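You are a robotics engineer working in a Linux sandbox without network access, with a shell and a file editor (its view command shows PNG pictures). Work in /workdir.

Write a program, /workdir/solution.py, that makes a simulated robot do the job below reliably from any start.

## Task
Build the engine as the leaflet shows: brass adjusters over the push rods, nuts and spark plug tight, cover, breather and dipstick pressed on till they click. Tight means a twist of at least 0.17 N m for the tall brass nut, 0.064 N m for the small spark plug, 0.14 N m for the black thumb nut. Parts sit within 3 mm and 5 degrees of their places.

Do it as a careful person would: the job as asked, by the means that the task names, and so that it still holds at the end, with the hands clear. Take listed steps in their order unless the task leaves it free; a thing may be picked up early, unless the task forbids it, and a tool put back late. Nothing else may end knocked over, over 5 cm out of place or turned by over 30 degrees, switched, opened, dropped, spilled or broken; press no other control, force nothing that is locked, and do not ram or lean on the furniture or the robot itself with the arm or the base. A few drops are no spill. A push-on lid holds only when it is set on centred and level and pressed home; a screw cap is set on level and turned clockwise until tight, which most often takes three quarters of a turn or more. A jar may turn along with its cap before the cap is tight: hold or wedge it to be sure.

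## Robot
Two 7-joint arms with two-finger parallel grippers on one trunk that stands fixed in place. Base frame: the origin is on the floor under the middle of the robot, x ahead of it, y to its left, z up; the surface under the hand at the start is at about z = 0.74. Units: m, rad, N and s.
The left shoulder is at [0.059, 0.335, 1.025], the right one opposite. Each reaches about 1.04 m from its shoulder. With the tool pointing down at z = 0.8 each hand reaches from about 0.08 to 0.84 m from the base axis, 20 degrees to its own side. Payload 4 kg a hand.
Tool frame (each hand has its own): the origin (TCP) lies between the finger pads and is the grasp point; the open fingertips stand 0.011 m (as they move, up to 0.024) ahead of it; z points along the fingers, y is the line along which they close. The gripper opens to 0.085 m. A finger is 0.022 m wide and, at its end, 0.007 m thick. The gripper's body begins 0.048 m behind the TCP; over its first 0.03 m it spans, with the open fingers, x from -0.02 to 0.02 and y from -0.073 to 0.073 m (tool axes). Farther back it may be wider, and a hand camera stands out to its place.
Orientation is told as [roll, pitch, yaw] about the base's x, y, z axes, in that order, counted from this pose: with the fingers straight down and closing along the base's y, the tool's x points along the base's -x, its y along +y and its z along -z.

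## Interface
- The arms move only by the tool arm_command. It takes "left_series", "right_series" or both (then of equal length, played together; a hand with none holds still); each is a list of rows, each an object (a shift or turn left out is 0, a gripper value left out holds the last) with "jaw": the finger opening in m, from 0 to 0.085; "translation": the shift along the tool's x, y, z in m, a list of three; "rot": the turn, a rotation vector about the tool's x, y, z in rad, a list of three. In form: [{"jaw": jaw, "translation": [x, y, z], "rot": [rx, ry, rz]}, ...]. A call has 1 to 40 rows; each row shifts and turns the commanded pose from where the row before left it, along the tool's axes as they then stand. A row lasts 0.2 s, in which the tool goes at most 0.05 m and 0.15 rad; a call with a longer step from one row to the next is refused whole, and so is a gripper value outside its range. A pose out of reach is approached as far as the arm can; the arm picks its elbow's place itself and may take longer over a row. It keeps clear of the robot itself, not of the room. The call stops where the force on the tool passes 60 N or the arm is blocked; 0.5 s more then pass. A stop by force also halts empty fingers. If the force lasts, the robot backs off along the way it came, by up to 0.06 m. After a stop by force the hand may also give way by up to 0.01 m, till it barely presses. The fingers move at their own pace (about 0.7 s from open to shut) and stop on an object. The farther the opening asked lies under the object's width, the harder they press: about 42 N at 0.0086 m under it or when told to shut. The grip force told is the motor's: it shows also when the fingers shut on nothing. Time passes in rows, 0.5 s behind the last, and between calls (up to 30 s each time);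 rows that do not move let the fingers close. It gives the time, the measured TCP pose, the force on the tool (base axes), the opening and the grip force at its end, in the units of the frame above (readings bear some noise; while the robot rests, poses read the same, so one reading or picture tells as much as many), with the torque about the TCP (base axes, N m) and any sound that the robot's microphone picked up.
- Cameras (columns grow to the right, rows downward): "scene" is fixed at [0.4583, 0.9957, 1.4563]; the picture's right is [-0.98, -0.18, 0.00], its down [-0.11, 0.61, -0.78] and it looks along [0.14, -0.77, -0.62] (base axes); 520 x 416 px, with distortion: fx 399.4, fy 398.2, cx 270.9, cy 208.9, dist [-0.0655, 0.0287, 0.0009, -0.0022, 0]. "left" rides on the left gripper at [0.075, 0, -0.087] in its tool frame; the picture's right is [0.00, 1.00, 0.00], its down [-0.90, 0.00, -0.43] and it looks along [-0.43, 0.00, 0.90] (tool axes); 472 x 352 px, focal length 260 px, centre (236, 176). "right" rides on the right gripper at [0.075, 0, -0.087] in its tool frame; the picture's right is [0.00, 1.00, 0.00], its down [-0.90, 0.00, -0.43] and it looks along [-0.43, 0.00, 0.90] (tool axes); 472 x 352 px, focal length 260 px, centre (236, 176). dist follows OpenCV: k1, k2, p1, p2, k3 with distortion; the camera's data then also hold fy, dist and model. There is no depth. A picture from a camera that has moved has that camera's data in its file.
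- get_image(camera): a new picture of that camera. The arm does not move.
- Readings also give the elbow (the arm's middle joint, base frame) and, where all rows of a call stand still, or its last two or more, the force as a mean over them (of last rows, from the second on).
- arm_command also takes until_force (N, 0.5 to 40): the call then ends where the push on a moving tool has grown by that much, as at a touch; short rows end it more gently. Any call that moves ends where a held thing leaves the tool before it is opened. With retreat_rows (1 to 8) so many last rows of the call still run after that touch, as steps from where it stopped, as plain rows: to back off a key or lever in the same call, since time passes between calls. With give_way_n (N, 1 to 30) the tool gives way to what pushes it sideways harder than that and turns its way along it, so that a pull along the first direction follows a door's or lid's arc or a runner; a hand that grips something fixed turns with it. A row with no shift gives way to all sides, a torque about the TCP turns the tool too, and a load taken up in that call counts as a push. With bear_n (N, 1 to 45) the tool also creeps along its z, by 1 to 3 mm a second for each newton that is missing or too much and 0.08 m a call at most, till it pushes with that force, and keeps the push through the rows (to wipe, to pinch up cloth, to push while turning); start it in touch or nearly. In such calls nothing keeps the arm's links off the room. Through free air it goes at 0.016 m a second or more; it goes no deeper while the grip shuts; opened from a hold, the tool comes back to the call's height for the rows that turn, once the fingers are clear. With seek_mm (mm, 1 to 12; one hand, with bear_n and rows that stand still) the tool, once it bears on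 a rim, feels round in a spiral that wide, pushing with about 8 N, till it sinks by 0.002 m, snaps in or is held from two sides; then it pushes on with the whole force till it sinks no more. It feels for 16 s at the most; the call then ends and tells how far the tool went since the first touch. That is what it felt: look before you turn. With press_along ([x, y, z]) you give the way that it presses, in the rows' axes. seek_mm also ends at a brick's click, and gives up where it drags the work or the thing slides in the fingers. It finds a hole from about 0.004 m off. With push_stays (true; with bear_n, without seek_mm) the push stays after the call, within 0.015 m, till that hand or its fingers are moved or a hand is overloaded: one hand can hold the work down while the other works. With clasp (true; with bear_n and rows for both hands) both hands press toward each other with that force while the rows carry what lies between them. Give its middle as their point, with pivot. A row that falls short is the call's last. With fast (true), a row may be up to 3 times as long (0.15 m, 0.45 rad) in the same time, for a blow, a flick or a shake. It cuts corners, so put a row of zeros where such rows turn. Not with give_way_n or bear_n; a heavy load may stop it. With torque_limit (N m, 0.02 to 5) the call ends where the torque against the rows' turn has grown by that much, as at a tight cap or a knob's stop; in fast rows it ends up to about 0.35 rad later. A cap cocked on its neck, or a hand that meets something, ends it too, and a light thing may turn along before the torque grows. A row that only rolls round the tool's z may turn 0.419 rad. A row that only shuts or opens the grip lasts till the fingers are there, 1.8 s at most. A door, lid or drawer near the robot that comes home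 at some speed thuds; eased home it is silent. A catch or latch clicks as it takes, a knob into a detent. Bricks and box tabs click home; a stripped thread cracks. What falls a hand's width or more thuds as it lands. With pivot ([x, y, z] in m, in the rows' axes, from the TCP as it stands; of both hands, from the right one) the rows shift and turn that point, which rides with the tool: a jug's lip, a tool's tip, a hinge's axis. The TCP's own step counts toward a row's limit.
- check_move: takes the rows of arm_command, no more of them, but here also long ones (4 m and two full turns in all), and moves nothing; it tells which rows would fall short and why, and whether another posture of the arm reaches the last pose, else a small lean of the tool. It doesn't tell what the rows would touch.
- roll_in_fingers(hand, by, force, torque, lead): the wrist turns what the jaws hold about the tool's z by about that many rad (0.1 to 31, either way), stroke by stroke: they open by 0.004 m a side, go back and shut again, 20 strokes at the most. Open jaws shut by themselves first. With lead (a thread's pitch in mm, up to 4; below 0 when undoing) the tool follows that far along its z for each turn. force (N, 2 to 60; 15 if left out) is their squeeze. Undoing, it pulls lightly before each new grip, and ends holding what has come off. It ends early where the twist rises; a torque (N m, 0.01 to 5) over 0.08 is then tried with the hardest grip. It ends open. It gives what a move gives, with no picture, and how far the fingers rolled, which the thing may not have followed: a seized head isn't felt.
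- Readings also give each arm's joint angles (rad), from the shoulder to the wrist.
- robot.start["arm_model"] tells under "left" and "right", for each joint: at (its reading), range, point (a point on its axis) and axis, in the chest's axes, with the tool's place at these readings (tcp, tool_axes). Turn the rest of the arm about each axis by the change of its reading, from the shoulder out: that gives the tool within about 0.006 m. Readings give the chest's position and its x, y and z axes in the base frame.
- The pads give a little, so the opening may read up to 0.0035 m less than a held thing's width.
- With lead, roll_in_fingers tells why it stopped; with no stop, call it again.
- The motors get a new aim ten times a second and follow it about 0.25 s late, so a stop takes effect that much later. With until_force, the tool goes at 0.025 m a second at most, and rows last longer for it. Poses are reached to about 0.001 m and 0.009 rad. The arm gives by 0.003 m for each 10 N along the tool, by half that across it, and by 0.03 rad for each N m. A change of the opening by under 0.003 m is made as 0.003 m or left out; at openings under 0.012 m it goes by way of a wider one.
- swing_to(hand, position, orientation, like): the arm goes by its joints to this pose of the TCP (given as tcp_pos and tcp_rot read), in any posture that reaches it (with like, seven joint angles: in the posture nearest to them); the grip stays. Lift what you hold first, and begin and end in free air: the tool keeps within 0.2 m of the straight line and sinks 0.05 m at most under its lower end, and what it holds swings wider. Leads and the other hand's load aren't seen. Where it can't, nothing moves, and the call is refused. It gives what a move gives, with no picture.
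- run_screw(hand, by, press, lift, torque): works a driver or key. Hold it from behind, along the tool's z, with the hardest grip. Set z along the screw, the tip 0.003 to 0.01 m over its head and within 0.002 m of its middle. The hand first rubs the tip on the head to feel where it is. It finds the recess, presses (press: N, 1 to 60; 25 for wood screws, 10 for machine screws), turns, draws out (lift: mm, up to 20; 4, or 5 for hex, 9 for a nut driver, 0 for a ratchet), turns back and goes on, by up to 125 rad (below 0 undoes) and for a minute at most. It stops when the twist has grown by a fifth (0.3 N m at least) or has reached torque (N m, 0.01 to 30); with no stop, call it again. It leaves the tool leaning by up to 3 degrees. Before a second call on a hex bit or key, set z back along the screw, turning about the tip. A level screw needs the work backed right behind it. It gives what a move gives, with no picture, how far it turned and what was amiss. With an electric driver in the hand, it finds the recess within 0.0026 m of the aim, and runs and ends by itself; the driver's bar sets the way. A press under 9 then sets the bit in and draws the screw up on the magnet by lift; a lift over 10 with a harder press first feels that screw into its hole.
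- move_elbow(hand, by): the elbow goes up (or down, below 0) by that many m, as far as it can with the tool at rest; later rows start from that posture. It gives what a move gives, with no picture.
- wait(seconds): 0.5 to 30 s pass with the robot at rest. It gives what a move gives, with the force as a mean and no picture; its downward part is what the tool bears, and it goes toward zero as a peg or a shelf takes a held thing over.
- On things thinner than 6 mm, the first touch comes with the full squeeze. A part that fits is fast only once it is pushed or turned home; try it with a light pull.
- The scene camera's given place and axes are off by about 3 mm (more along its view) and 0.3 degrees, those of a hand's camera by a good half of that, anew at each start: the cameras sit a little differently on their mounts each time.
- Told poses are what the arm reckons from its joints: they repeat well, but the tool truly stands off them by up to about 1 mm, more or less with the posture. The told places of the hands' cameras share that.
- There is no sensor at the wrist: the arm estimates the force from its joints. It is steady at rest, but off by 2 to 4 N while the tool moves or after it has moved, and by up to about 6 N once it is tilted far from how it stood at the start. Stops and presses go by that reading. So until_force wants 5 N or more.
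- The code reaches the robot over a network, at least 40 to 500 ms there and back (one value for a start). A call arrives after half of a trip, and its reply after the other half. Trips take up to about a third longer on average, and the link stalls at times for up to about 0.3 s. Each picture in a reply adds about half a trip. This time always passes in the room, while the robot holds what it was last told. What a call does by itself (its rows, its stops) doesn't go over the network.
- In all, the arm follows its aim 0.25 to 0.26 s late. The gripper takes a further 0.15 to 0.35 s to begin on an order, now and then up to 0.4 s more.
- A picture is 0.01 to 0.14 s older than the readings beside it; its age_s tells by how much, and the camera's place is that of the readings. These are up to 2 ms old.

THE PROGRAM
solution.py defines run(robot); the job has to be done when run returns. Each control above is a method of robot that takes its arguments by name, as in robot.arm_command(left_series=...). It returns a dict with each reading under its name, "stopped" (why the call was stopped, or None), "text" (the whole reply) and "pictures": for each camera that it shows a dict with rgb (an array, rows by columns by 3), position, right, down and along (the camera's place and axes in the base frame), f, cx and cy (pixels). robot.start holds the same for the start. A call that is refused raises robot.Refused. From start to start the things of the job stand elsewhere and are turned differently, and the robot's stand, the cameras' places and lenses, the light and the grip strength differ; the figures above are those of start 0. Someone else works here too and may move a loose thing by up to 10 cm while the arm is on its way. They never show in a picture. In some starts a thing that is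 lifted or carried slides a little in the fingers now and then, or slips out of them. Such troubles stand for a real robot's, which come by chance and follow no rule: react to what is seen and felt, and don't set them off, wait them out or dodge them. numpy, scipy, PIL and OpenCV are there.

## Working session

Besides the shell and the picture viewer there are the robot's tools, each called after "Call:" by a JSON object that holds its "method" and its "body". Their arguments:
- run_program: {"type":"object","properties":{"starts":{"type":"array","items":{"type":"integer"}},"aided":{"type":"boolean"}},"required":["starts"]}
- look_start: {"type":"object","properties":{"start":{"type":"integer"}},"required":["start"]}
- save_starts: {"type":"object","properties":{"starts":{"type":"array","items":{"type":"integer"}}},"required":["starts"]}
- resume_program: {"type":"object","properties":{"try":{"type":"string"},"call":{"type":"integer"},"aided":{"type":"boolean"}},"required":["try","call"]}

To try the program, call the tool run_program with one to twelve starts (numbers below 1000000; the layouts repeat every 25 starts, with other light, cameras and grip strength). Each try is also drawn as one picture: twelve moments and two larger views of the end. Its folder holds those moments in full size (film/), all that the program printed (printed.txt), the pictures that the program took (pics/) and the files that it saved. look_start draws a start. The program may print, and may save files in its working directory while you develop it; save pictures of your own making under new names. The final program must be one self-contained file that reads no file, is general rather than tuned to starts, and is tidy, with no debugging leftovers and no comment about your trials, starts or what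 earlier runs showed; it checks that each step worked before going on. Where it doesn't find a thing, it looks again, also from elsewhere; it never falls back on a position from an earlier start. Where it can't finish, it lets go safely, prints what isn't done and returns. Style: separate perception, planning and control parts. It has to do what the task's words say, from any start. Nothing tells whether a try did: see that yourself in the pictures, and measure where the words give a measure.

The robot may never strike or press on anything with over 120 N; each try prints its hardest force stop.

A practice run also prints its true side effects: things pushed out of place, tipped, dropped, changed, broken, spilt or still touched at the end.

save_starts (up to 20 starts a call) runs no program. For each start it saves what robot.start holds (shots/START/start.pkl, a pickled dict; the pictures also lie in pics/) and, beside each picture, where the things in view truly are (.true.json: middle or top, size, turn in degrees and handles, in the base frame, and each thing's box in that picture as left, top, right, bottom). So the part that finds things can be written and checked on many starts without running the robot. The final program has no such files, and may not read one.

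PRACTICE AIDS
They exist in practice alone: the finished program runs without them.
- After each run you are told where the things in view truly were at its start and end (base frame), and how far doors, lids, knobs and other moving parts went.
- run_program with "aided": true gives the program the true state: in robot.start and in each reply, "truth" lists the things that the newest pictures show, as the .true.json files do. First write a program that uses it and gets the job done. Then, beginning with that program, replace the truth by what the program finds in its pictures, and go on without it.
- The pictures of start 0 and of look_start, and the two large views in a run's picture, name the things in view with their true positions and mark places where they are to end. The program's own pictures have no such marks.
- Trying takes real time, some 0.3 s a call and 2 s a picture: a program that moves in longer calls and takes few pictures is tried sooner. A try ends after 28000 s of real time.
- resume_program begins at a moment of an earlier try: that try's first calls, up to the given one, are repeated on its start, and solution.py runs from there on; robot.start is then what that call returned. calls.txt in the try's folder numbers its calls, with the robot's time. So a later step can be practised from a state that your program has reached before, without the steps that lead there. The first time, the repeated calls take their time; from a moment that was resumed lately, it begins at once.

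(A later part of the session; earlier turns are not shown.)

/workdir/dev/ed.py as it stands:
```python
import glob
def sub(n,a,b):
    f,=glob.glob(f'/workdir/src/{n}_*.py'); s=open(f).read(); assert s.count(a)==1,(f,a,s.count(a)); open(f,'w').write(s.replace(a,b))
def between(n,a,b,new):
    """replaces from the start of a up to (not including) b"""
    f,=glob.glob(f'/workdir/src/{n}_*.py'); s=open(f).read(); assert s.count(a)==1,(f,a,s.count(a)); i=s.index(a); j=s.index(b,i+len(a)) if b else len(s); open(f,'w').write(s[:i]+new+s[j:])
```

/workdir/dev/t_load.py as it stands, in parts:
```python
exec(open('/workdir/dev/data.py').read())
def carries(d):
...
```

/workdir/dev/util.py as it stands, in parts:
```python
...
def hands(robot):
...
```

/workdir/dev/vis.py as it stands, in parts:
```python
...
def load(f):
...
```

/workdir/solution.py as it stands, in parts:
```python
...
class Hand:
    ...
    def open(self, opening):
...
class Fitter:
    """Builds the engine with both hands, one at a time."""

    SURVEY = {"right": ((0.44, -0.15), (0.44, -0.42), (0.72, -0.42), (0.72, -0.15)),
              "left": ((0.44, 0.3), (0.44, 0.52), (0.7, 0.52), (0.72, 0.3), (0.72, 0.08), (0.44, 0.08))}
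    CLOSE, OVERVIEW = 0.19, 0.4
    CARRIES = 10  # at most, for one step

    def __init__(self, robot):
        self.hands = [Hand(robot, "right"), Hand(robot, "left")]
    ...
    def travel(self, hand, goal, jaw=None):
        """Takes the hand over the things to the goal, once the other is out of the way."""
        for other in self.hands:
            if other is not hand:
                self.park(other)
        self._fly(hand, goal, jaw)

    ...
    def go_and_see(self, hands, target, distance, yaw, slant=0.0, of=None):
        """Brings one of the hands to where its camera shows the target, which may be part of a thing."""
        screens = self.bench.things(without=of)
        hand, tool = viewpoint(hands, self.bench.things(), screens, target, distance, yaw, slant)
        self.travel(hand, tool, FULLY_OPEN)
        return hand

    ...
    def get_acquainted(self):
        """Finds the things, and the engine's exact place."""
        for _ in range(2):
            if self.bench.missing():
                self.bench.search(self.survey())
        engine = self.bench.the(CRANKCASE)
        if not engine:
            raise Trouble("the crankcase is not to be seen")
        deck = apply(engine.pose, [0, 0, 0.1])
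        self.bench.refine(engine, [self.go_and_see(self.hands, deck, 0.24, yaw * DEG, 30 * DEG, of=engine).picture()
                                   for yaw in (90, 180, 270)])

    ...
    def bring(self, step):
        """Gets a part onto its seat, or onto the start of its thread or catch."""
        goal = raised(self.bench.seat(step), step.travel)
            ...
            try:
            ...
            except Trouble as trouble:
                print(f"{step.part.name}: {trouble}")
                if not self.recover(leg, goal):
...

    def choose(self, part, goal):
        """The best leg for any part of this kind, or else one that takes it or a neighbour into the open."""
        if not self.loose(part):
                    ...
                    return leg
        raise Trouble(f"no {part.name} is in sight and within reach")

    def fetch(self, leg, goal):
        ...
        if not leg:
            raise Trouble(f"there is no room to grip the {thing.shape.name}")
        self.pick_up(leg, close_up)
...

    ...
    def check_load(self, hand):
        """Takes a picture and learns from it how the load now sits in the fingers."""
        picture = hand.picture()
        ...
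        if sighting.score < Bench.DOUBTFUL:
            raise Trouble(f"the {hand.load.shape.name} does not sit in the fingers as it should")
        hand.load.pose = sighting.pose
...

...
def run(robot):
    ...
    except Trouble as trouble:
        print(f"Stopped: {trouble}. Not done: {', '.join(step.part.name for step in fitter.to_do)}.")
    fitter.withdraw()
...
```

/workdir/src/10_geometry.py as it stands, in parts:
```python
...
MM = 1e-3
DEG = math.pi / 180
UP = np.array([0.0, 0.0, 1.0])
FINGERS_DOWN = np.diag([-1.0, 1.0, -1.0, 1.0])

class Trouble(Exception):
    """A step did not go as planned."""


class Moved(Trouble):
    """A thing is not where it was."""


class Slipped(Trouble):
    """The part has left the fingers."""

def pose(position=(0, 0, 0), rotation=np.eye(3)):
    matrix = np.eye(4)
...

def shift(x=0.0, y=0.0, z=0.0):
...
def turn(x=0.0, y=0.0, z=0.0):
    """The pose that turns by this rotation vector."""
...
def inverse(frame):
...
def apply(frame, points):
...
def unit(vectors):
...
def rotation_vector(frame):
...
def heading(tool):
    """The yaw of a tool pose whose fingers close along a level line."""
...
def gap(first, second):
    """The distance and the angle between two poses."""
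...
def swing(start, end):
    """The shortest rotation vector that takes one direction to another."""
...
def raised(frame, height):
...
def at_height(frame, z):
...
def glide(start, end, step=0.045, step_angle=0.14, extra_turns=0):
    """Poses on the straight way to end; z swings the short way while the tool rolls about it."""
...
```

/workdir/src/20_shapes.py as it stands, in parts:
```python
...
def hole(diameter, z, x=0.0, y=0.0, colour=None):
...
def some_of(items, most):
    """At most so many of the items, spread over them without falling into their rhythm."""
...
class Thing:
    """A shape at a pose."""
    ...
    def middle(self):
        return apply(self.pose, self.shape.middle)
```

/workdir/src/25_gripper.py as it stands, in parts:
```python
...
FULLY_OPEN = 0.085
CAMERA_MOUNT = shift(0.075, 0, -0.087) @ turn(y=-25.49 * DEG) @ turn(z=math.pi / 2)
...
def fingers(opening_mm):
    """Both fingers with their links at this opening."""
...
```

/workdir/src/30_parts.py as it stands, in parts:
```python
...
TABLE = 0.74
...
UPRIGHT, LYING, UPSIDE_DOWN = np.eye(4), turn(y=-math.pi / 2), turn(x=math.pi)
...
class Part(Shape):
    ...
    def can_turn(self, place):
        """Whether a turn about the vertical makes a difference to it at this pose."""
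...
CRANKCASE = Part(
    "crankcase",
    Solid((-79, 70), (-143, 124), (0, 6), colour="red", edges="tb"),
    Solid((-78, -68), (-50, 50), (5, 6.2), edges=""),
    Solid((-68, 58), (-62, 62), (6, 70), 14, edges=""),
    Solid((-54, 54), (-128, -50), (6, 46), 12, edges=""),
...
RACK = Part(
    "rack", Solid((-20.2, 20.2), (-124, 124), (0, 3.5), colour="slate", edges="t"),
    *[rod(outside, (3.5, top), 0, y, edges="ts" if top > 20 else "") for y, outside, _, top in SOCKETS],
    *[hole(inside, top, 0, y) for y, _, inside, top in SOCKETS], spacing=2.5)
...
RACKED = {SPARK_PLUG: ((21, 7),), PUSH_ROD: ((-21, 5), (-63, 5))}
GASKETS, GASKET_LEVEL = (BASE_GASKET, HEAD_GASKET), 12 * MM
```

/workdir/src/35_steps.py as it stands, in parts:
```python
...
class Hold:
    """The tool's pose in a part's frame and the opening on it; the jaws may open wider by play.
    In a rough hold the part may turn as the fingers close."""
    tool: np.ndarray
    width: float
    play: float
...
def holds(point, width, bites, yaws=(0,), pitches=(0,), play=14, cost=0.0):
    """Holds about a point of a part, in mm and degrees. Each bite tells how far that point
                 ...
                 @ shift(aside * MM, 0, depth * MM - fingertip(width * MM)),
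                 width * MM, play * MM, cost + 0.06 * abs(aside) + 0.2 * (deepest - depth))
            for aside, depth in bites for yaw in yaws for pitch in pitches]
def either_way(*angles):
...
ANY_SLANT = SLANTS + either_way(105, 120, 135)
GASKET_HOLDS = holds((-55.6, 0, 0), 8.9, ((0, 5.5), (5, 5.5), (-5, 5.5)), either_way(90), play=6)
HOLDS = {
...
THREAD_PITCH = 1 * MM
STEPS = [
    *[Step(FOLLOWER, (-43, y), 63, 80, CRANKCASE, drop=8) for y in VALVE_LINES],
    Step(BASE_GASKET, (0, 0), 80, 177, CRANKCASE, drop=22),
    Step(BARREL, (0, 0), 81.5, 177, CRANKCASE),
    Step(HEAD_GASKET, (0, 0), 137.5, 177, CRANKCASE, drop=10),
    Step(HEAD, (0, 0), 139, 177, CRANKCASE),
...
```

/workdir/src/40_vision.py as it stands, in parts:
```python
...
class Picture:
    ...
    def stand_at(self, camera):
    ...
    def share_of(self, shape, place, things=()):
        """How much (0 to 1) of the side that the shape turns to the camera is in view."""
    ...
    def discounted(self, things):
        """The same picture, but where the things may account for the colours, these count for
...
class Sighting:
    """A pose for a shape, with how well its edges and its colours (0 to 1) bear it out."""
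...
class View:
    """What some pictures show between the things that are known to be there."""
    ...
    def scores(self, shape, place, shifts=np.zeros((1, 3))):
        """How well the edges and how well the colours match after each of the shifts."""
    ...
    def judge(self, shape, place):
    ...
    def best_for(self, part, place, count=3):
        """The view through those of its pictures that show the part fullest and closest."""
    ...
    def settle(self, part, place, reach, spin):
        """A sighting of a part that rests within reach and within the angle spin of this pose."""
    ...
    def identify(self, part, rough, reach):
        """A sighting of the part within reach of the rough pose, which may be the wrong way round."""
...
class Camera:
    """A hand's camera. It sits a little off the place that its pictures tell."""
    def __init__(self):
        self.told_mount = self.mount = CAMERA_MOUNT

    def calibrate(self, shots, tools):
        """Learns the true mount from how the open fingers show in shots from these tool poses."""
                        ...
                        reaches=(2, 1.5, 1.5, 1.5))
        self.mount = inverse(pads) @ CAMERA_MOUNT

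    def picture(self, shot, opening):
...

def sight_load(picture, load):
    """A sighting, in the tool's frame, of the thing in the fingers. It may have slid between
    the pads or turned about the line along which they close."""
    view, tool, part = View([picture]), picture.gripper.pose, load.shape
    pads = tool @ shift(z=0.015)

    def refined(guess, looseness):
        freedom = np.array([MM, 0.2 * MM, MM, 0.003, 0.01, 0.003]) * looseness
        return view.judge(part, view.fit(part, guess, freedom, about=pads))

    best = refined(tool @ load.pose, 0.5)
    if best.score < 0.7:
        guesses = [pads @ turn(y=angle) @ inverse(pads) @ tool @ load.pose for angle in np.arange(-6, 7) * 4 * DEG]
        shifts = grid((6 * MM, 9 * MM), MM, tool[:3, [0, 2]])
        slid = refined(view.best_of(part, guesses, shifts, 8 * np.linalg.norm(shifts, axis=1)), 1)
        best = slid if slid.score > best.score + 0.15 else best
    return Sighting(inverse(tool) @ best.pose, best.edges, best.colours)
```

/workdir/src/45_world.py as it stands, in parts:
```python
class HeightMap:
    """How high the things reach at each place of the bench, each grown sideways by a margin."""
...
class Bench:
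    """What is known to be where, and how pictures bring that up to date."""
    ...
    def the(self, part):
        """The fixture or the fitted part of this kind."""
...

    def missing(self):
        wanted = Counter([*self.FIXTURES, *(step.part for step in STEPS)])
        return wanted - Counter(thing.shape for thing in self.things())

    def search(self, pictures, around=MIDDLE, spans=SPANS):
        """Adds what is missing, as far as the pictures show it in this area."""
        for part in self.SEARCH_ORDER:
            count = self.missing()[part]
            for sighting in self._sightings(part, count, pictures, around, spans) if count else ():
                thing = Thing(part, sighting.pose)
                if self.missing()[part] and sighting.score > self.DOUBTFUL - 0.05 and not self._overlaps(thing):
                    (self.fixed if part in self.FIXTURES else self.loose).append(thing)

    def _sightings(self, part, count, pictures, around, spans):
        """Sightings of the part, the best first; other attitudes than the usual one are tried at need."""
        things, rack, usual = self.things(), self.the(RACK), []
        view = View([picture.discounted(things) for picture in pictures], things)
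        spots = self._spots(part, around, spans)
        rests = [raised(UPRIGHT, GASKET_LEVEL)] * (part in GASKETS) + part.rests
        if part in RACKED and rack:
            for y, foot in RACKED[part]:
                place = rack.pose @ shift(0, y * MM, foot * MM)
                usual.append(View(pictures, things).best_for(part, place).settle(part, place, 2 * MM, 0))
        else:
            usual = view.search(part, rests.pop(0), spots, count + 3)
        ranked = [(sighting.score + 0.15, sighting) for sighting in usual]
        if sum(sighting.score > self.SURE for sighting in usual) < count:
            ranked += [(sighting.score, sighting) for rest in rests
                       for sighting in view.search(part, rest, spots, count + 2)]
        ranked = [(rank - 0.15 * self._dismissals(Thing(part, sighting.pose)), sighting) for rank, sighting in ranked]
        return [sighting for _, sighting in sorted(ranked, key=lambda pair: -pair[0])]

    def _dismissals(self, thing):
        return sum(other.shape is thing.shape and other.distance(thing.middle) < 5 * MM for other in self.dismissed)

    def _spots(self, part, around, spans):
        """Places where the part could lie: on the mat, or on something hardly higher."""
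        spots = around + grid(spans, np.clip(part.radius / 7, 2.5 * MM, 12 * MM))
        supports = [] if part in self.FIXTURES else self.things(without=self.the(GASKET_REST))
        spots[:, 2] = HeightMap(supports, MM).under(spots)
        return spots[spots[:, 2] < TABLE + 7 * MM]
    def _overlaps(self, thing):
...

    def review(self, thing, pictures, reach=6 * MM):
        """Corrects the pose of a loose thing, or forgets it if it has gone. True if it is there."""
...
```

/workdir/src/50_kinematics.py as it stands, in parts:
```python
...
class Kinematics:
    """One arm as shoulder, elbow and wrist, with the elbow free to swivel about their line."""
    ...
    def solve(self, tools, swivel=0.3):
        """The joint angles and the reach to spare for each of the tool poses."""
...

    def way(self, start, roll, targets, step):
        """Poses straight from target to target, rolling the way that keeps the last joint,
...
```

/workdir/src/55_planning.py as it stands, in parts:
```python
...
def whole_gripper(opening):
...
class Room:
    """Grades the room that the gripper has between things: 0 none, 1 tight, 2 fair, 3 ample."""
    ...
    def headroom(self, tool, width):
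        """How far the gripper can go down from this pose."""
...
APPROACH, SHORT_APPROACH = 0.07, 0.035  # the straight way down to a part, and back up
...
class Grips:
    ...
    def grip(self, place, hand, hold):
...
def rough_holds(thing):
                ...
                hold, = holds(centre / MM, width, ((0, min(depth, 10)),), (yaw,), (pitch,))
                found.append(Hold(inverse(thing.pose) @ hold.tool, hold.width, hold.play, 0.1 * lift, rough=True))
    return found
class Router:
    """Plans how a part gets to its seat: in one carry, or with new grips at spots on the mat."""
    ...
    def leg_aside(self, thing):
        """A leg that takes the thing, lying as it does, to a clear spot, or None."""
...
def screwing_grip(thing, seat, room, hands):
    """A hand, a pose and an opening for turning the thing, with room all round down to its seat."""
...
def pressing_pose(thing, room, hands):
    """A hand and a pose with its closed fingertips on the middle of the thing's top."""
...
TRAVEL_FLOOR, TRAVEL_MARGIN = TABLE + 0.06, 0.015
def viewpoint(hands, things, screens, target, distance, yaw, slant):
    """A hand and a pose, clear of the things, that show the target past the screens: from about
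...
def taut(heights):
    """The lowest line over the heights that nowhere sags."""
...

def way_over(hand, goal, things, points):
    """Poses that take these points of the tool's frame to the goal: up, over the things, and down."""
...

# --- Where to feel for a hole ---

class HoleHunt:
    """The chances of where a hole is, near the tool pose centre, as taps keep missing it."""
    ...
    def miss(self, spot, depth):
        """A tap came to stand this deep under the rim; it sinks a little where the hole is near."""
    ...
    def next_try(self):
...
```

View /tmp/s.png

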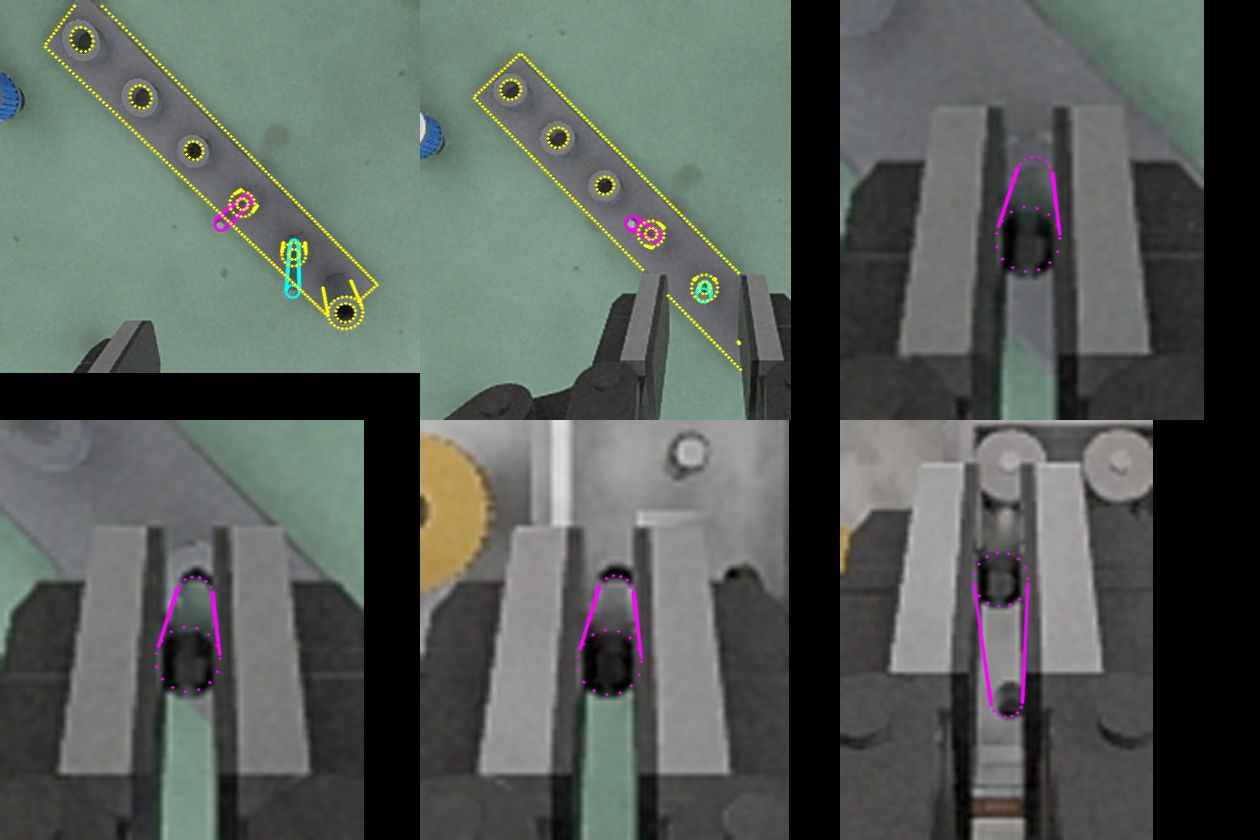

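```bash
cd /workdir; cp -r src /tmp/src_bak1; cat > /tmp/e1.py <<'EOF'
import sys; sys.path.insert(0,'/workdir/dev')
from ed import *
between(10,'class Trouble(Exception):','def pose(','''class Trouble(Exception):
    """A step did not go as planned. The site, if there is one, is where to look what happened."""

    def __init__(self, message, site=None):
        super().__init__(message)
        self.site = site


''')
sub(20,'''        return apply(self.pose, self.shape.middle)
''','''        return apply(self.pose, self.shape.middle)


@dataclass(eq=False)
class Load(Thing):
    """A thing in the fingers, with the point that they pinch and the way that was down
    when they took it, all in the tool's frame."""
    pinch: np.ndarray
    down: np.ndarray

    def droops(self, down):
        """The poses, with their angles, that it passes if its weight swings it toward hanging."""
        lever = self.middle - self.pinch
        way = swing(unit(lever), down)
        most = min(np.linalg.norm(way), 30 * DEG) if np.linalg.norm(np.cross(lever, down)) > 4 * MM else 0
        return [(shift(*self.pinch) @ turn(*unit(way) * angle) @ shift(*-self.pinch) @ self.pose, angle)
                for angle in np.arange(0, most + DEG, 3 * DEG)]
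''')
sub(35,'''    """The tool's pose in a part's frame and the opening on it; the jaws may open wider by play.
    In a rough hold the part may turn as the fingers close."""
    tool: np.ndarray
''','''    """The tool's pose and the pinched point in a part's frame, and the opening on it; the jaws
    may open wider by play. In a rough hold the part may turn as the fingers close."""
    tool: np.ndarray
    point: np.ndarray
''')
sub(35,"                 width * MM, play * MM, cost","                 np.array(point) * MM, width * MM, play * MM, cost")
sub(35,"GASKET_HOLDS = holds((-55.6, 0, 0), 8.9, ((0, 5.5), (5, 5.5), (-5, 5.5)), either_way(90), play=6)",
"GASKET_HOLDS = holds((-55.6, 0, 0), 8.9, ((0, 5.5), (5, 5.5), (-5, 5.5), (0, -0.5)), either_way(90), play=6)")
sub(55,"found.append(Hold(inverse(thing.pose) @ hold.tool, hold.width, hold.play, 0.1 * lift, rough=True))",
"""found.append(Hold(inverse(thing.pose) @ hold.tool, apply(inverse(thing.pose), centre),
                                  hold.width, hold.play, 0.1 * lift, rough=True))""")
between(40,'def sight_load(picture, load):',None,'''def sight_load(picture, load):
    """A sighting, in the tool's frame, of the load. Its weight may have slid it between the pads
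    or swung it, either as it was lifted or as it hangs now."""
    view, tool, part = View([picture]), picture.gripper.pose, load.shape
    slides, options = np.arange(11) * MM, []
    for down in (load.down, -tool[2, :3]):
        shifts = slides[:, None] * (tool[:3, :3] @ unit(down * [1, 0, 1]))
        for place, angle in load.droops(down):
            edges, colours = view.scores(part, tool @ place, shifts)
            totals = edges + 0.5 * colours - 8 * slides - 0.3 * angle - 0.07 * (slides + angle > 0)
            options.append((totals.max(), shift(*shifts[totals.argmax()]) @ tool @ place))
    best = max(options, key=lambda option: option[0])[1]
    stayed = np.allclose(best, tool @ load.pose)
    freedom = (0.5 * MM, 0.1 * MM, 0.5 * MM, 0.001, 0.003, 0.001) if stayed else (MM, 0.3 * MM, MM, 0.02, 0.02, 0.005)
    sighting = view.judge(part, view.fit(part, best, freedom, about=tool @ shift(*load.pinch)))
    return Sighting(inverse(tool) @ sighting.pose, sighting.edges, sighting.colours)
''')
between(45,'    def missing(self):','    def _dismissals(','''    def missing(self):
        """How many of each part are neither fitted nor known to lie somewhere."""
        return Counter(step.part for step in STEPS) - Counter(thing.shape for thing in self.things())

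    def sockets(self, part):
        """The poses in which a part of this kind may stand in the rack."""
        rack = self.the(RACK)
        return [rack.pose @ shift(0, y * MM, foot * MM) for y, foot in RACKED.get(part, ())] if rack else []

    def is_racked(self, thing):
        return any(gap(socket, thing.pose)[0] < MM for socket in self.sockets(thing.shape))

    def forget(self, thing):
        """Takes a loose thing off the list; sightings at its place count for less from now on."""
        self.loose.remove(thing)
        self.dismissed.append(thing)

    # --- Finding things ---

    def search(self, pictures, around=MIDDLE, spans=SPANS):
        """Adds what is missing, as far as the pictures show it in this area."""
        for part in self.SEARCH_ORDER:
            count = int(not self.the(part)) if part in self.FIXTURES else self.missing()[part]
            for sighting in self._sightings(part, count, pictures, around, spans) if count else ():
                thing = Thing(part, sighting.pose)
                if count and sighting.score > self.DOUBTFUL - 0.05 and not self._overlaps(thing):
                    (self.fixed if part in self.FIXTURES else self.loose).append(thing)
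                    count -= 1

    def _sightings(self, part, count, pictures, around, spans):
        """Sightings of the part, the best first; other attitudes than the usual one are tried at need."""
        things = self.things()
        view = View([picture.discounted(things) for picture in pictures], things)
        spots = self._spots(part, around, spans)
        rests = [raised(UPRIGHT, GASKET_LEVEL)] * (part in GASKETS) + part.rests
        if self.sockets(part):
            usual = [View(pictures, things).best_for(part, socket).judge(part, socket)
                     for socket in self.sockets(part) if not self._overlaps(Thing(part, socket))]
        else:
            usual = view.search(part, rests.pop(0), spots, count + 3)
        ranked = [(self._credit(part, sighting) + 0.15, sighting) for sighting in usual]
        if sum(rank > self.SURE + 0.15 for rank, _ in ranked) < count:
            ranked += [(self._credit(part, sighting), sighting) for rest in rests
                       for sighting in view.search(part, rest, spots, count + 2)]
        return [sighting for _, sighting in sorted(ranked, key=lambda pair: -pair[0])]

''')
between(45,'    def _dismissals(','    def _spots(','''    def _credit(self, part, sighting):
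        middle = apply(sighting.pose, part.middle)
        dismissals = sum(other.shape is part and other.distance(middle) < 5 * MM for other in self.dismissed)
        return sighting.score - 0.15 * dismissals

''')
between(45,'    def review(self',None,'''    # --- Keeping track of things ---

    def in_view(self, picture, share=0.8):
        """The loose things of which the picture should show this much."""
        return [thing for thing in self.loose
                if picture.share_of(thing.shape, thing.pose, self.things(without=thing)) > share]

    def review(self, thing, pictures, reach=6 * MM, either_way=False):
        """Corrects the pose of a loose thing if the pictures show it within reach. True if they do."""
        part, view = thing.shape, View(pictures, self.things(without=thing))
        if self.is_racked(thing):
            self.refine(thing, pictures)
            sighting = view.judge(part, thing.pose)
        elif either_way:
            sighting = view.identify(part, thing.pose, reach)
        else:
            sighting = view.settle(part, thing.pose, reach, reach / part.radius)
        if sighting.score > self.DOUBTFUL:
            thing.pose = sighting.pose
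        return sighting.score > self.DOUBTFUL

    def refine(self, thing, pictures):
        """Fits the pose of a thing to the pictures. What stands in the rack goes by the rack."""
        racked = list(filter(self.is_racked, self.loose))
        leader, riders = (self.the(RACK), racked) if thing in racked else (thing, [])
        view = View(pictures, self.things(without=leader))
        freedom = (3 * MM, 3 * MM, 0, 0, 0, 0.03 * leader.shape.can_turn(leader.pose))
        correction = view.fit(leader.shape, leader.pose, freedom) @ inverse(leader.pose)
        for moved in (leader, *riders):
            moved.pose = correction @ moved.pose

    # --- The engine ---

    def seat(self, step):
        return self.the(CRANKCASE).pose @ step.seat

    def drift(self, host, picture, others=()):
        """The small shift from where the host is held to be to where this picture shows it."""
        thing = self.the(host)
        view = View([picture], [*self.things(without=thing), *others])
        seen = view.fit(host, thing.pose, (0.7 * MM, 0.7 * MM, 0.3 * MM, 0, 0, 0.004))
        return seen @ inverse(thing.pose)

    def sight_at(self, part, places, pictures):
        """The best sighting of the part close to one of these poses on the engine."""
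        view = View(pictures, self.things())
        freedom = (MM, MM, 2 * MM, 0.01, 0.01, 0.03 * part.can_turn(places[0]))
        return max((view.judge(part, view.fit(part, place, freedom)) for place in places),
                   key=lambda sighting: sighting.score)
''')
sub(50,'''    def way(self, start''','''    def elbow_sag(self, tool, joints):
        """How far the elbow is under its highest place for this tool pose."""
        return self.UPPER_ARM * (math.cos(self.solve(tool, swivel=0)[0][0, 1]) - math.cos(joints[1]))

    def way(self, start''')
between(55,'def way_over(','# --- Where to feel','''def ways_over(hand, goal, heights, points):
    """Ways that take these points of the tool's frame up, over the heights and down to the goal:
    first those that come easily to the arm, the plainest of them first."""
    direct = hand.kinematics.way(hand.aim, hand.joints[6], [goal], 0.03)
    halfway = direct[len(direct) // 2]
    detours = [pose(frame[:3, 3] + share * (hand.kinematics.handy - frame[:3, 3]) * [1, 1, 0], frame[:3, :3])
               for share in (0.4, 1) for frame in (halfway, hand.aim, goal)]
    awkward = []
    for targets in [[goal]] + [[detour, goal] for detour in detours]:
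        poses = np.array([hand.aim] + hand.kinematics.way(hand.aim, hand.joints[6], targets, 0.03))
        lifts = ndimage.maximum_filter1d(np.maximum(TRAVEL_MARGIN - heights.clearance(poses, points), 0), 3)
        poses[:, 2, 3] = taut(poses[:, 2, 3] + lifts)
        corners = [hand.aim, *poses, goal]
        way = [step for start, end in zip(corners, corners[1:]) for step in glide(start, end)]
        ease = hand.kinematics.ease(poses, roll_matters=False).min()
        if ease > 0:
            yield way
        else:
            awkward.append((ease, way))
    yield from (way for _, way in sorted(awkward, key=lambda pair: -pair[0]))


''')
EOF
python3 /tmp/e1.py
cat > src/70_control.py <<'EOF'


# =============================================================================
# Control: one arm with its gripper and camera.
# =============================================================================

def rows_through(poses):
    """The rows that take the tool from the first of the poses through the others."""
    steps = [inverse(before) @ after for before, after in zip(poses, poses[1:])]
    return [{"translation": step[:3, 3].tolist(), "rot": rotation_vector(step).tolist()} for step in steps]


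class Hand:
    """Moves one tool through poses of the base frame and keeps its latest readings."""

    ROWS_PER_CALL = 40
    SQUEEZE = 10 * MM
    TOUCH = 5  # N

    def __init__(self, robot, side, sounds):
        self.robot, self.side, self.sounds = robot, side, sounds
        self.kinematics, self.camera = Kinematics(robot.start, side), Camera()
        self.load, self.jaw = None, FULLY_OPEN
        self.failures = []  # poses at which this hand did not succeed
        self.read(robot.start)

    def call(self, control, **arguments):
        try:
            reply = getattr(self.robot, control)(**arguments)
        except self.robot.Refused as refusal:
            raise Trouble(f"{control} was refused: {refusal}") from refusal
        self.sounds.append(str(reply.get("heard", "")))
        return reply

    def read(self, reply):
        def reading(name):
            return np.array(reply[f"{self.side}_{name}"], float)
        facing = Rotation.from_euler("xyz", reading("tcp_rot")).as_matrix()
        self.pose = self.aim = pose(reading("tcp_pos"), facing) @ FINGERS_DOWN
        self.opening = float(reading("grip_width"))
        self.joints = reading("joint angles")
        self.stopped = reply.get("stopped") or ""
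        if self.load and ("left the tool" in self.stopped or self.opening < self.jaw + MM):
            load, self.load = self.load, None
            raise Trouble(f"the {load.shape.name} slipped out", apply(self.pose, load.middle))

    @property
    def height(self):
        return self.pose[2, 3]

    def shot(self):
        return self.call("get_image", camera=self.side)["pictures"][self.side]

    def picture(self):
        return self.camera.picture(self.shot(), self.opening)

    # --- Moves ---

    def send(self, poses, jaw=None, **options):
        """One call through these poses. True if it ran to its end and the tool followed."""
        rows = rows_through([self.aim, *poses])
        if jaw is not None:
            rows[0]["jaw"] = self.jaw = float(np.clip(jaw, 0, FULLY_OPEN))
        self.read(self.call("arm_command", **{f"{self.side}_series": rows}, **options))
        distance, angle = gap(poses[-1], self.pose)
        followed = not self.stopped and distance < 3.5 * MM and angle < 0.05
        if followed:  # the arm lands with some scatter, so its readings count only in part
            self.aim = glide(poses[-1], self.pose, distance / 1.5 + 1e-9, math.inf)[0]
        return followed

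    def can_follow(self, poses):
        chosen = np.linspace(len(poses) - 1, 0, min(len(poses), self.ROWS_PER_CALL)).round().astype(int)[::-1]
        rows = rows_through([self.aim, *(poses[k] for k in chosen)])
        return "fall short" not in self.call("check_move", **{f"{self.side}_series": rows})["text"]

    def follow(self, poses, jaw=None):
        """Goes through free air along these poses and comes to rest at the last."""
        poses = np.array([*poses, poses[-1]])
        for batch in np.array_split(poses, math.ceil(len(poses) / self.ROWS_PER_CALL)):
            if not self.send(batch, jaw):
                distance, angle = gap(batch[-1], self.pose)
                if self.stopped or distance > 15 * MM or angle > 0.1:
                    self.failures.append(poses[-1])
                    raise Trouble(f"the {self.side} arm fell short: {self.stopped or 'out of reach'}")
                self.send(glide(self.aim, batch[-1]) + [batch[-1]])
            jaw = None

    def move(self, target):
        self.follow(glide(self.aim, target, 0.015))

    def rise(self, height=APPROACH):
        """Goes straight up, as far as the arm can."""
        top = raised(self.aim, height)
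        self.send(glide(self.aim, top, 0.012) + [top])

    def lower(self, target, step=1.25 * MM, force=TOUCH):
        """Goes down to the target, or until it touches something. True if it got there."""
        for _ in range(12):
            poses, before = glide(self.aim, target, step), self.height
            if self.send(poses[:self.ROWS_PER_CALL], until_force=force):
                if len(poses) <= self.ROWS_PER_CALL:
                    return True
            elif self.height > before - MM:  # a stop that a second push gets past was no touch
                break
        return False

    def lift_elbow(self):
        sag = self.kinematics.elbow_sag(self.pose, self.joints)
        if sag > 0.035:
            self.read(self.call("move_elbow", hand=self.side, by=min(sag - 0.005, 0.3)))

    def swing_home(self):
        """Goes, high over the things, to its parking place and into its usual posture."""
        home = raised(self.kinematics.parking, 0.03)
        if self.height < home[2, 3]:
            self.rise(home[2, 3] - self.height)
        if self.height < home[2, 3] - 0.02:
            raise Trouble(f"the {self.side} arm cannot get clear")
        facing = Rotation.from_matrix((home @ FINGERS_DOWN)[:3, :3]).as_euler("xyz")
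        self.read(self.call("swing_to", hand=self.side, position=home[:3, 3].tolist(), orientation=facing.tolist(),
                            like=self.kinematics.solve(home)[0][0].tolist()))

    # --- Gripping ---

    def grasp(self, part, hold, tool):
        """Comes down on the part, for which the tool should stand at this pose, and grips it.
        Fingertips that have to graze the mat feel for it."""
        grazing = apply(tool, whole_gripper(hold.width))[:, 2].min() < TABLE + MM
        self.lower(raised(tool, 8 * MM), step=4 * MM, force=8)
        self.lower(raised(tool, -2 * MM * grazing), step=MM if grazing else 2 * MM)
        if self.height > tool[2, 3] + 2.5 * MM:
            raise Trouble(f"the fingers met something at the {part.name}", tool[:3, 3])
        self.send([self.aim], jaw=0 if hold.rough else hold.width - self.SQUEEZE)
        if self.opening < 3 * MM or not hold.rough and abs(self.opening - hold.width) > 2 * MM:
            raise Trouble(f"the fingers did not close on the {part.name} as they should", tool[:3, 3])
        error = inverse(self.pose) @ tool
        slack = shift(error[0, 3], 0, error[2, 3]) @ turn(y=rotation_vector(error)[1])
        held = slack @ inverse(hold.tool)
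        self.load = Load(part, held, apply(held, hold.point), -self.pose[2, :3])

    def release(self, opening):
        """Opens the fingers and takes them straight up."""
        self.load = None
        self.send([self.aim], jaw=opening)
        self.rise()

    # --- Fitting by feel ---

    def ease_in(self, mouth, bottom, push):
        """Takes the load down from the pose where its way in begins to the height bottom,
        and by up to push beyond it. Where it comes down on a rim, it feels for the hole."""
        self.move(at_height(mouth, self.aim[2, 3]))
        self.lower(raised(mouth, 2 * MM), step=2.5 * MM)
        centre = mouth
        for _ in range(3):
            self.lower(at_height(centre, bottom - push))
            well_inside = self.height < min(mouth[2, 3] - 8 * MM, bottom + 8 * MM)
            if self.height < bottom + 2.5 * MM or well_inside:
                return
            rim, entry = self._feel_for_hole(centre)
            if abs(rim - centre[2, 3]) < 6 * MM:
                bottom += rim - centre[2, 3]
            centre = pose([*entry, -1], mouth[:3, :3])
        raise Trouble(f"the {self.load.shape.name} does not go down")

    def _feel_for_hole(self, centre, taps=30):
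        """Taps round the centre until the load sinks. Gives the rim's height and where it sank."""
        hunt, first = HoleHunt(centre), self.pose[:3, 3]
        self._tap(centre, hunt.beside, first[2])
        rim = max(self.height, first[2])
        hunt.miss(first[:2], rim - first[2])
        for _ in range(taps):
            self._tap(centre, hunt.next_try(), rim)
            if self.height < rim - 3 * MM:
                return rim, self.pose[:2, 3]
            hunt.miss(self.pose[:2, 3], rim - self.height)
        raise Trouble(f"the {self.load.shape.name} finds no way in")

    def _tap(self, facing, spot, rim):
        above = pose([*spot, rim + 2.5 * MM], facing[:3, :3])
        lifted_off = at_height(self.aim, above[2, 3])
        self.send(glide(self.aim, lifted_off) + glide(lifted_off, above) + [above])
        self.send(glide(self.aim, at_height(above, rim - 4.5 * MM), MM), until_force=self.TOUCH)

    # --- Fastening ---

    def screw(self, torque):
        """Turns what is between the fingers clockwise until the twist has risen to the torque
        twice running. Gives how far it turned, and whether it did rise so."""
        turned, stalls = 0.0, 0
        for _ in range(6):
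            reply = self.call("roll_in_fingers", hand=self.side, by=2 if stalls else 15,
                              lead=THREAD_PITCH / MM, torque=torque)
            self.read(reply)
            turned += float(reply.get("fingers rolled", 0))
            stalls = stalls + 1 if "rose to the torque" in reply["text"] else 0
            if stalls == 2 or "hold nothing" in reply["text"]:
                break
        return turned, stalls == 2

    def heard_click(self):
        return any(word in sound for sound in self.sounds for word in ("snap", "click"))

    def press(self):
        """Presses ever harder on what is under the fingertips until it clicks, and backs off."""
        for force in (15, 25, 35, 45):
            if not self.heard_click():
                self.send([self.aim] * 5, bear_n=force)
        self.rise(0.08)
EOF
cat > src/80_job.py <<'EOF'


# =============================================================================
# The job: looking, fetching, fitting and fastening, step by step.
# =============================================================================

class Fitter:
    """Builds the engine with both hands, one at a time."""

    SURVEY = {"right": ((0.44, -0.15), (0.44, -0.42), (0.72, -0.42), (0.72, -0.15)),
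              "left": ((0.44, 0.3), (0.44, 0.52), (0.7, 0.52), (0.72, 0.3), (0.72, 0.08), (0.44, 0.08))}
    OUTLOOKS = ((180, 0), (90, 25), (270, 25))  # the tool's yaw and the slant of the view, in degrees
    CLOSE, NEARBY, OVERVIEW = 0.19, 0.3, 0.4  # distances to look from
    ROUNDS = 14  # at most, for one step

    def __init__(self, robot):
        self.sounds = []
        self.hands = [Hand(robot, side, self.sounds) for side in ("right", "left")]
        self.bench = Bench()
        self.router = Router(self.bench, self.hands)
        self.to_do = list(STEPS)
        self.outlooks = itertools.cycle(self.OUTLOOKS)
        self.hand, self.leg = self.hands[0], None  # the hand that moved last, and the last carry
        self.sought = Counter()  # what was still missing after the last survey
        self.screwed = Counter()  # how far each step's part has been turned

    def build(self):
        for hand in self.hands:
            hand.swing_home()
        self.get_acquainted()
        while self.to_do:
            self.fit(self.to_do[0])
            self.to_do.pop(0)

    def fit(self, step):
        """Carries out one step. Each round begins with a look at how the last one left things."""
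        site = None
        for _ in range(self.ROUNDS):
            try:
                self.put_back()
                if site is not None and self.is_in_place(step, site):
                    return self.fasten(step)
                self.look_for(step.part, site)
                site = self.carry(step)
            except Trouble as trouble:
                print(f"{step.part.name}: {trouble}")
                site = site if trouble.site is None else trouble.site
        raise Trouble(f"the {step.part.name} could not be fitted")

    def withdraw(self):
        """Puts down what is still held and takes both hands clear."""
        for action in (self.put_back, lambda: self.park(self.hands[0]), lambda: self.park(self.hands[1])):
            try:
                action()
            except Trouble as trouble:
                print(f"While withdrawing: {trouble}")

    # --- Getting about ---

    def obstacles(self):
        """The known things. A part that is unaccounted for may be standing over its seat."""
        things = self.bench.things()
        for step in self.to_do[:1] if self.leg and not self.leg.hand.load else ():
            if self.bench.missing()[step.part]:
                things.append(Thing(step.part, raised(self.bench.seat(step), step.travel + step.way_in)))
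        return things

    def travel(self, hand, goal, jaw=None):
        """Takes the hand over the things to the goal, once the other is out of the way."""
        for other in self.hands:
            if other is not hand:
                self.park(other)
        self.hand = hand
        self._fly(hand, goal, jaw)

    def park(self, hand):
        if gap(hand.aim, hand.kinematics.parking)[0] > 0.05:
            self._fly(hand, hand.kinematics.parking, None)

    def _fly(self, hand, goal, jaw):
        heights = HeightMap(self.obstacles(), TRAVEL_MARGIN, TRAVEL_FLOOR)
        points = [whole_gripper(opening)[::2] for opening in (hand.opening, jaw) if opening is not None]
        if hand.load:
            points.append(apply(hand.load.pose, some_of(hand.load.shape.skin, 600)))
        points = np.vstack(points)
        clearance = heights.clearance(hand.aim, points)[0]
        if clearance < 0:
            hand.rise(TRAVEL_MARGIN - clearance)
        for bring_into_posture in (hand.lift_elbow, hand.swing_home):
            bring_into_posture()
            way = next(filter(hand.can_follow, ways_over(hand, goal, heights, points)), None)
            if way:
                return hand.follow(way, jaw)
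        hand.failures.append(goal)
        raise Trouble(f"the {hand.side} arm finds no way there")

    # --- Looking ---

    def go_and_see(self, hands, target, distance, yaw, slant, of=None):
        """Brings one of the hands to where its camera shows the target, which may be part of a thing."""
        screens = self.bench.things(without=of)
        hand, tool = viewpoint(hands, self.obstacles(), screens, target, distance, yaw, slant)
        self.travel(hand, tool, FULLY_OPEN)
        return hand

    def survey(self):
        """Pictures of the whole bench, each time from another side. The first calibrate the cameras."""
        (yaw, slant), pictures = next(self.outlooks), []
        for hand in self.hands:
            shots, tools = [], []
            for x, y in self.SURVEY[hand.side]:
                self.go_and_see([hand], np.array([x, y, TABLE]), self.OVERVIEW, yaw * DEG, slant * DEG)
                shots.append(hand.shot())
                tools.append(hand.pose)
            if not hand.camera.calibrated:
                hand.camera.calibrate(shots, tools)
            pictures += [hand.camera.picture(shot, FULLY_OPEN) for shot in shots]
        return pictures

    def get_acquainted(self):
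        """Finds the things, and the engine's exact place."""
        for _ in self.OUTLOOKS:
            if self.bench.missing() or not self.bench.the(CRANKCASE):
                self.bench.search(self.survey())
        self.sought, engine = self.bench.missing(), self.bench.the(CRANKCASE)
        if not engine:
            raise Trouble("the crankcase is not to be seen")
        deck = apply(engine.pose, [0, 0, 0.1])
        self.bench.refine(engine, [self.go_and_see(self.hands, deck, 0.24, yaw * DEG, 30 * DEG, of=engine).picture()
                                   for yaw in (90, 180, 270)])

    def look_for(self, part, site):
        """Looks for what has gone missing: round the site, and then everywhere."""
        pictures = []
        for yaw, slant in self.OUTLOOKS if site is not None else ():
            if self.bench.missing() - self.sought:
                spot = np.array([*site[:2], TABLE])
                pictures.append(self.go_and_see(self.hands, spot, self.NEARBY, yaw * DEG, slant * DEG).picture())
                self.take_stock(pictures, spot, (0.15, 0.15))
        if self.bench.missing() - self.sought or not self.loose(part):
            self.take_stock(self.survey() + pictures, Bench.MIDDLE, Bench.SPANS)
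        self.sought = self.bench.missing()

    def take_stock(self, pictures, around, spans):
        """Forgets what the pictures no longer show, and searches them for what is missing."""
        bench = self.bench
        for thing in dict.fromkeys(thing for picture in pictures for thing in bench.in_view(picture)):
            best = View(pictures, bench.things(without=thing)).best_for(thing.shape, thing.pose).pictures
            if not bench.is_racked(thing) and not bench.review(thing, best):
                bench.forget(thing)
        bench.search(pictures, around, spans)

    def loose(self, part):
        return [thing for thing in self.bench.loose if thing.shape is part]

    def study(self, leg):
        """Takes a close picture of the leg's thing, and corrects by it that thing and its neighbours."""
        thing, yaw = leg.thing, heading(leg.take.place @ leg.hold.tool)
        distance = self.CLOSE + thing.shape.radius / 2
        picture = self.go_and_see([leg.hand], thing.middle, distance, yaw, 15 * DEG, of=thing).picture()
        self.confirm(thing, self.bench.review(thing, [picture], 10 * MM, either_way=True))
        for other in self.bench.in_view(picture):
            if other is not thing and other.distance(thing.middle) < thing.shape.radius + 0.05:
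                self.bench.review(other, [picture])
        return picture

    def confirm(self, thing, is_there):
        if not is_there:
            self.bench.forget(thing)
            raise Trouble(f"the {thing.shape.name} is not where it was", thing.middle)

    # --- Carrying ---

    def carry(self, step):
        """Makes one carry toward the step's seat. Gives the place where the thing was left."""
        goal = raised(self.bench.seat(step), step.travel + step.drop)
        rough = self.choose(step.part, goal)
        thing, close_up = rough.thing, self.study(rough)
        leg = thing.shape is step.part and self.router.leg(thing, goal) or self.router.leg_aside(thing)
        if not leg:
            raise Trouble(f"there is no room to grip the {thing.shape.name}")
        self.pick_up(leg, close_up)
        if leg.final:
            self.insert(leg, step)
        else:
            self.set_down(leg, leg.leave)
        return leg.leave.place[:3, 3]

    def choose(self, part, goal):
        """The best leg for any part of this kind, or else one that takes it or a neighbour into the open."""
        legs = list(filter(None, (self.router.leg(thing, goal) for thing in self.loose(part))))
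        if legs:
            return min(legs, key=lambda leg: leg.cost)
        for thing in self.loose(part):
            for other in (thing, *self.router.obstacles(thing)):
                leg = self.router.leg_aside(other)
                if leg:
                    return leg
        raise Trouble(f"no {part.name} is in sight and within reach", goal[:3, 3])

    def pick_up(self, leg, close_up):
        hand, thing, planned = leg.hand, leg.thing, leg.thing.pose
        self.travel(hand, raised(leg.take.place @ leg.hold.tool, APPROACH), leg.take.opening)
        picture = hand.picture()
        if thing in self.bench.in_view(picture, share=0.6):
            self.confirm(thing, self.bench.review(thing, [picture], 3 * MM) and gap(planned, thing.pose)[0] < 5 * MM)
            self.bench.refine(thing, [picture, close_up])
        leg.take.place = thing.pose @ inverse(planned) @ leg.take.place
        tool = leg.take.place @ leg.hold.tool
        hand.move(raised(tool, APPROACH - 0.01))
        self.bench.forget(thing)
        self.leg = leg
        try:
            hand.grasp(thing.shape, leg.hold, tool)
        except Trouble:
            hand.failures.append(tool)
            hand.release(leg.take.opening)
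            raise
        hand.rise()

    def set_down(self, leg, grip):
        hand, thing = leg.hand, leg.thing
        tool = grip.place @ inverse(hand.load.pose)
        self.travel(hand, raised(tool, 0.04))
        hand.lower(raised(tool, -3 * MM), step=2 * MM)
        thing.pose = grip.resting
        self.bench.loose.append(thing)
        hand.release(grip.opening)

    def put_back(self):
        """Takes what is still in the fingers back to where it came from."""
        if self.leg and self.leg.hand.load:
            self.set_down(self.leg, self.leg.take)

    # --- Fitting ---

    def insert(self, leg, step):
        hand, part = leg.hand, step.part
        room = Room(self.bench.things())
        goal = raised(leg.leave.place, -step.drop)
        hover = raised(goal, max(step.way_in, -room.tight.clearance(goal, part.skin)[0]) + 12 * MM)
        self.travel(hand, hover @ inverse(hand.load.pose))
        for _ in range(3):
            picture = self.check_load(leg)
            distance, angle = gap(hand.pose @ hand.load.pose, hover)
            if distance < 3 * MM and angle < 3 * DEG:
                break
            hand.move(hover @ inverse(hand.load.pose))
        drop = np.clip(MM - room.headroom(goal @ inverse(hand.load.pose), leg.hold.width), 0, step.drop)
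        held = Thing(part, picture.gripper.pose @ hand.load.pose)
        tool = self.bench.drift(step.host, picture, [held]) @ goal @ inverse(hand.load.pose)
        self.sounds.clear()
        self.screwed[step] = 0
        try:
            hand.ease_in(raised(tool, step.way_in), tool[2, 3] + drop, push=0 if drop else 3 * MM)
        except Trouble:
            hand.failures.append(tool)
            raise
        hand.release(leg.leave.opening)

    def check_load(self, leg):
        """Takes a picture and learns from it how the load now sits in the fingers."""
        hand = leg.hand
        picture = hand.picture()
        sighting = sight_load(picture, hand.load)
        if sighting.edges < 0.2 or abs(hand.opening - leg.hold.width) > 2.5 * MM:
            hand.failures.append(leg.take.place @ leg.hold.tool)
            raise Trouble(f"the {hand.load.shape.name} does not sit in the fingers as it should")
        hand.load.pose = sighting.pose
        return picture

    def is_in_place(self, step, site):
        """Whether a part that was let go at the site is on its seat, or on its thread or catch.
        The hand looks from where it is, and at need from elsewhere."""
        part, seat, pictures = step.part, self.bench.seat(step), []
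        if not self.bench.missing()[part] or np.linalg.norm((site - seat[:3, 3])[:2]) > part.radius + 0.02:
            return False
        places = [raised(seat, height) for height in {0, step.travel / 2, step.travel}]
        top = apply(seat, UP * part.hull[:, 2].max())
        for turned in (0, 120, -120):
            if turned:
                self.go_and_see(self.hands, top, self.CLOSE, heading(self.hand.aim) + turned * DEG, 25 * DEG)
            picture = self.hand.picture()
            picture.stand_at(inverse(self.bench.drift(step.host, picture, [Thing(part, seat)])) @ picture.camera)
            pictures.append(picture)
            sighting = self.bench.sight_at(part, places, pictures)
            distance, angle = min(gap(sighting.pose, place) for place in places)
            if sighting.score > 0.5 and distance < 4 * MM and angle < 5 * DEG:
                return True
        return False

    # --- Fastening ---

    def fasten(self, step):
        seat = self.bench.seat(step)
        if step.torque:
            self.screw_on(step, seat)
        elif step.travel:
            self.press_on(step, seat)
        self.bench.fixed.append(Thing(step.part, seat))

    def come_over(self, hand, tool, opening, thing, host):
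        """Brings the hand over its pose at the thing, and gives that pose as a picture corrects it."""
        self.travel(hand, raised(tool, SHORT_APPROACH), opening)
        tool = pose(apply(self.bench.drift(host, hand.picture(), [thing]), tool[:3, 3]), tool[:3, :3])
        hand.move(raised(tool, SHORT_APPROACH - 5 * MM))
        return tool

    def screw_on(self, step, seat):
        def travel_left():
            return max(step.travel - self.screwed[step] * THREAD_PITCH / (2 * math.pi), 0)
        thing = Thing(step.part, raised(seat, travel_left()))
        hand, tool, opening = screwing_grip(thing, seat, Room(self.bench.things()), self.hands)
        hand.lower(self.come_over(hand, tool, opening, thing, step.host), step=2.5 * MM)
        turned, tight = hand.screw(step.torque)
        self.screwed[step] += turned
        hand.rise(SHORT_APPROACH)
        if not tight or travel_left() > 2 * MM:
            raise Trouble(f"the {step.part.name} did not go tight on its seat", seat[:3, 3])

    def press_on(self, step, seat):
        if not self.hand.heard_click():
            thing = Thing(step.part, raised(seat, step.travel))
            hand, tool = pressing_pose(thing, Room(self.bench.things()), self.hands)
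            hand.lower(raised(self.come_over(hand, tool, 0.0, thing, step.host), -6 * MM))
            hand.press()
        if not self.hand.heard_click():
            raise Trouble(f"the {step.part.name} did not click", seat[:3, 3])


def run(robot):
    fitter = Fitter(robot)
    try:
        fitter.build()
    except Trouble as trouble:
        print(f"Stopped: {trouble}. Not done: {', '.join(step.part.name for step in fitter.to_do)}.")
    fitter.withdraw()
EOF
python3 - <<'EOF'
import sys; sys.path.insert(0,'/workdir/dev')
from ed import *
sub(40,"        self.told_mount = self.mount = CAMERA_MOUNT\n","        self.told_mount = self.mount = CAMERA_MOUNT\n        self.calibrated = False\n")
sub(40,"        self.mount = inverse(pads) @ CAMERA_MOUNT\n","        self.mount, self.calibrated = inverse(pads) @ CAMERA_MOUNT, True\n")
EOF
grep -n "bear_n\|press" dev/ex*.py | cut -c1-200 | head; grep -n "roll_in\|screw" runs/034_start25/log.txt | cut -c1-260 | head -12
```

```text
dev/ex16.py:4:    press(L,.5474,.1,.961,180,'cover')
239: 168   393 screw_on 
246: 174   472     ! roll_in_fingers ['fingers rolled: 14.992', 'strokes: 6']
247: 174   472  screw -> (14.992, False) [598.8 139.8 950.5]
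248: 175   543     ! roll_in_fingers ['fingers rolled: 14.992', 'strokes: 6']
249: 175   543  screw -> (14.992, False) [599.5 139.6 949.1]
250: 176   584     ! roll_in_fingers ['fingers rolled: 6.842', 'strokes: 4', 'stopped: the twist at the wrist rose to the torque asked for']
251: 176   584  screw -> (6.842, True) [600.0 140.1 947.9]
252: 177   596     ! roll_in_fingers ['fingers rolled: 0.017', 'strokes: 2', 'stopped: the twist at the wrist rose to the torque asked for']
253: 177   596  screw -> (0.017, True) [599.8 139.6 948.0]
287: 199   642 screw_on 
295: 206   721     ! roll_in_fingers ['fingers rolled: 14.992', 'strokes: 6']
296: 206   721  screw -> (14.992, False) [539.2 59.8 949.9]
```

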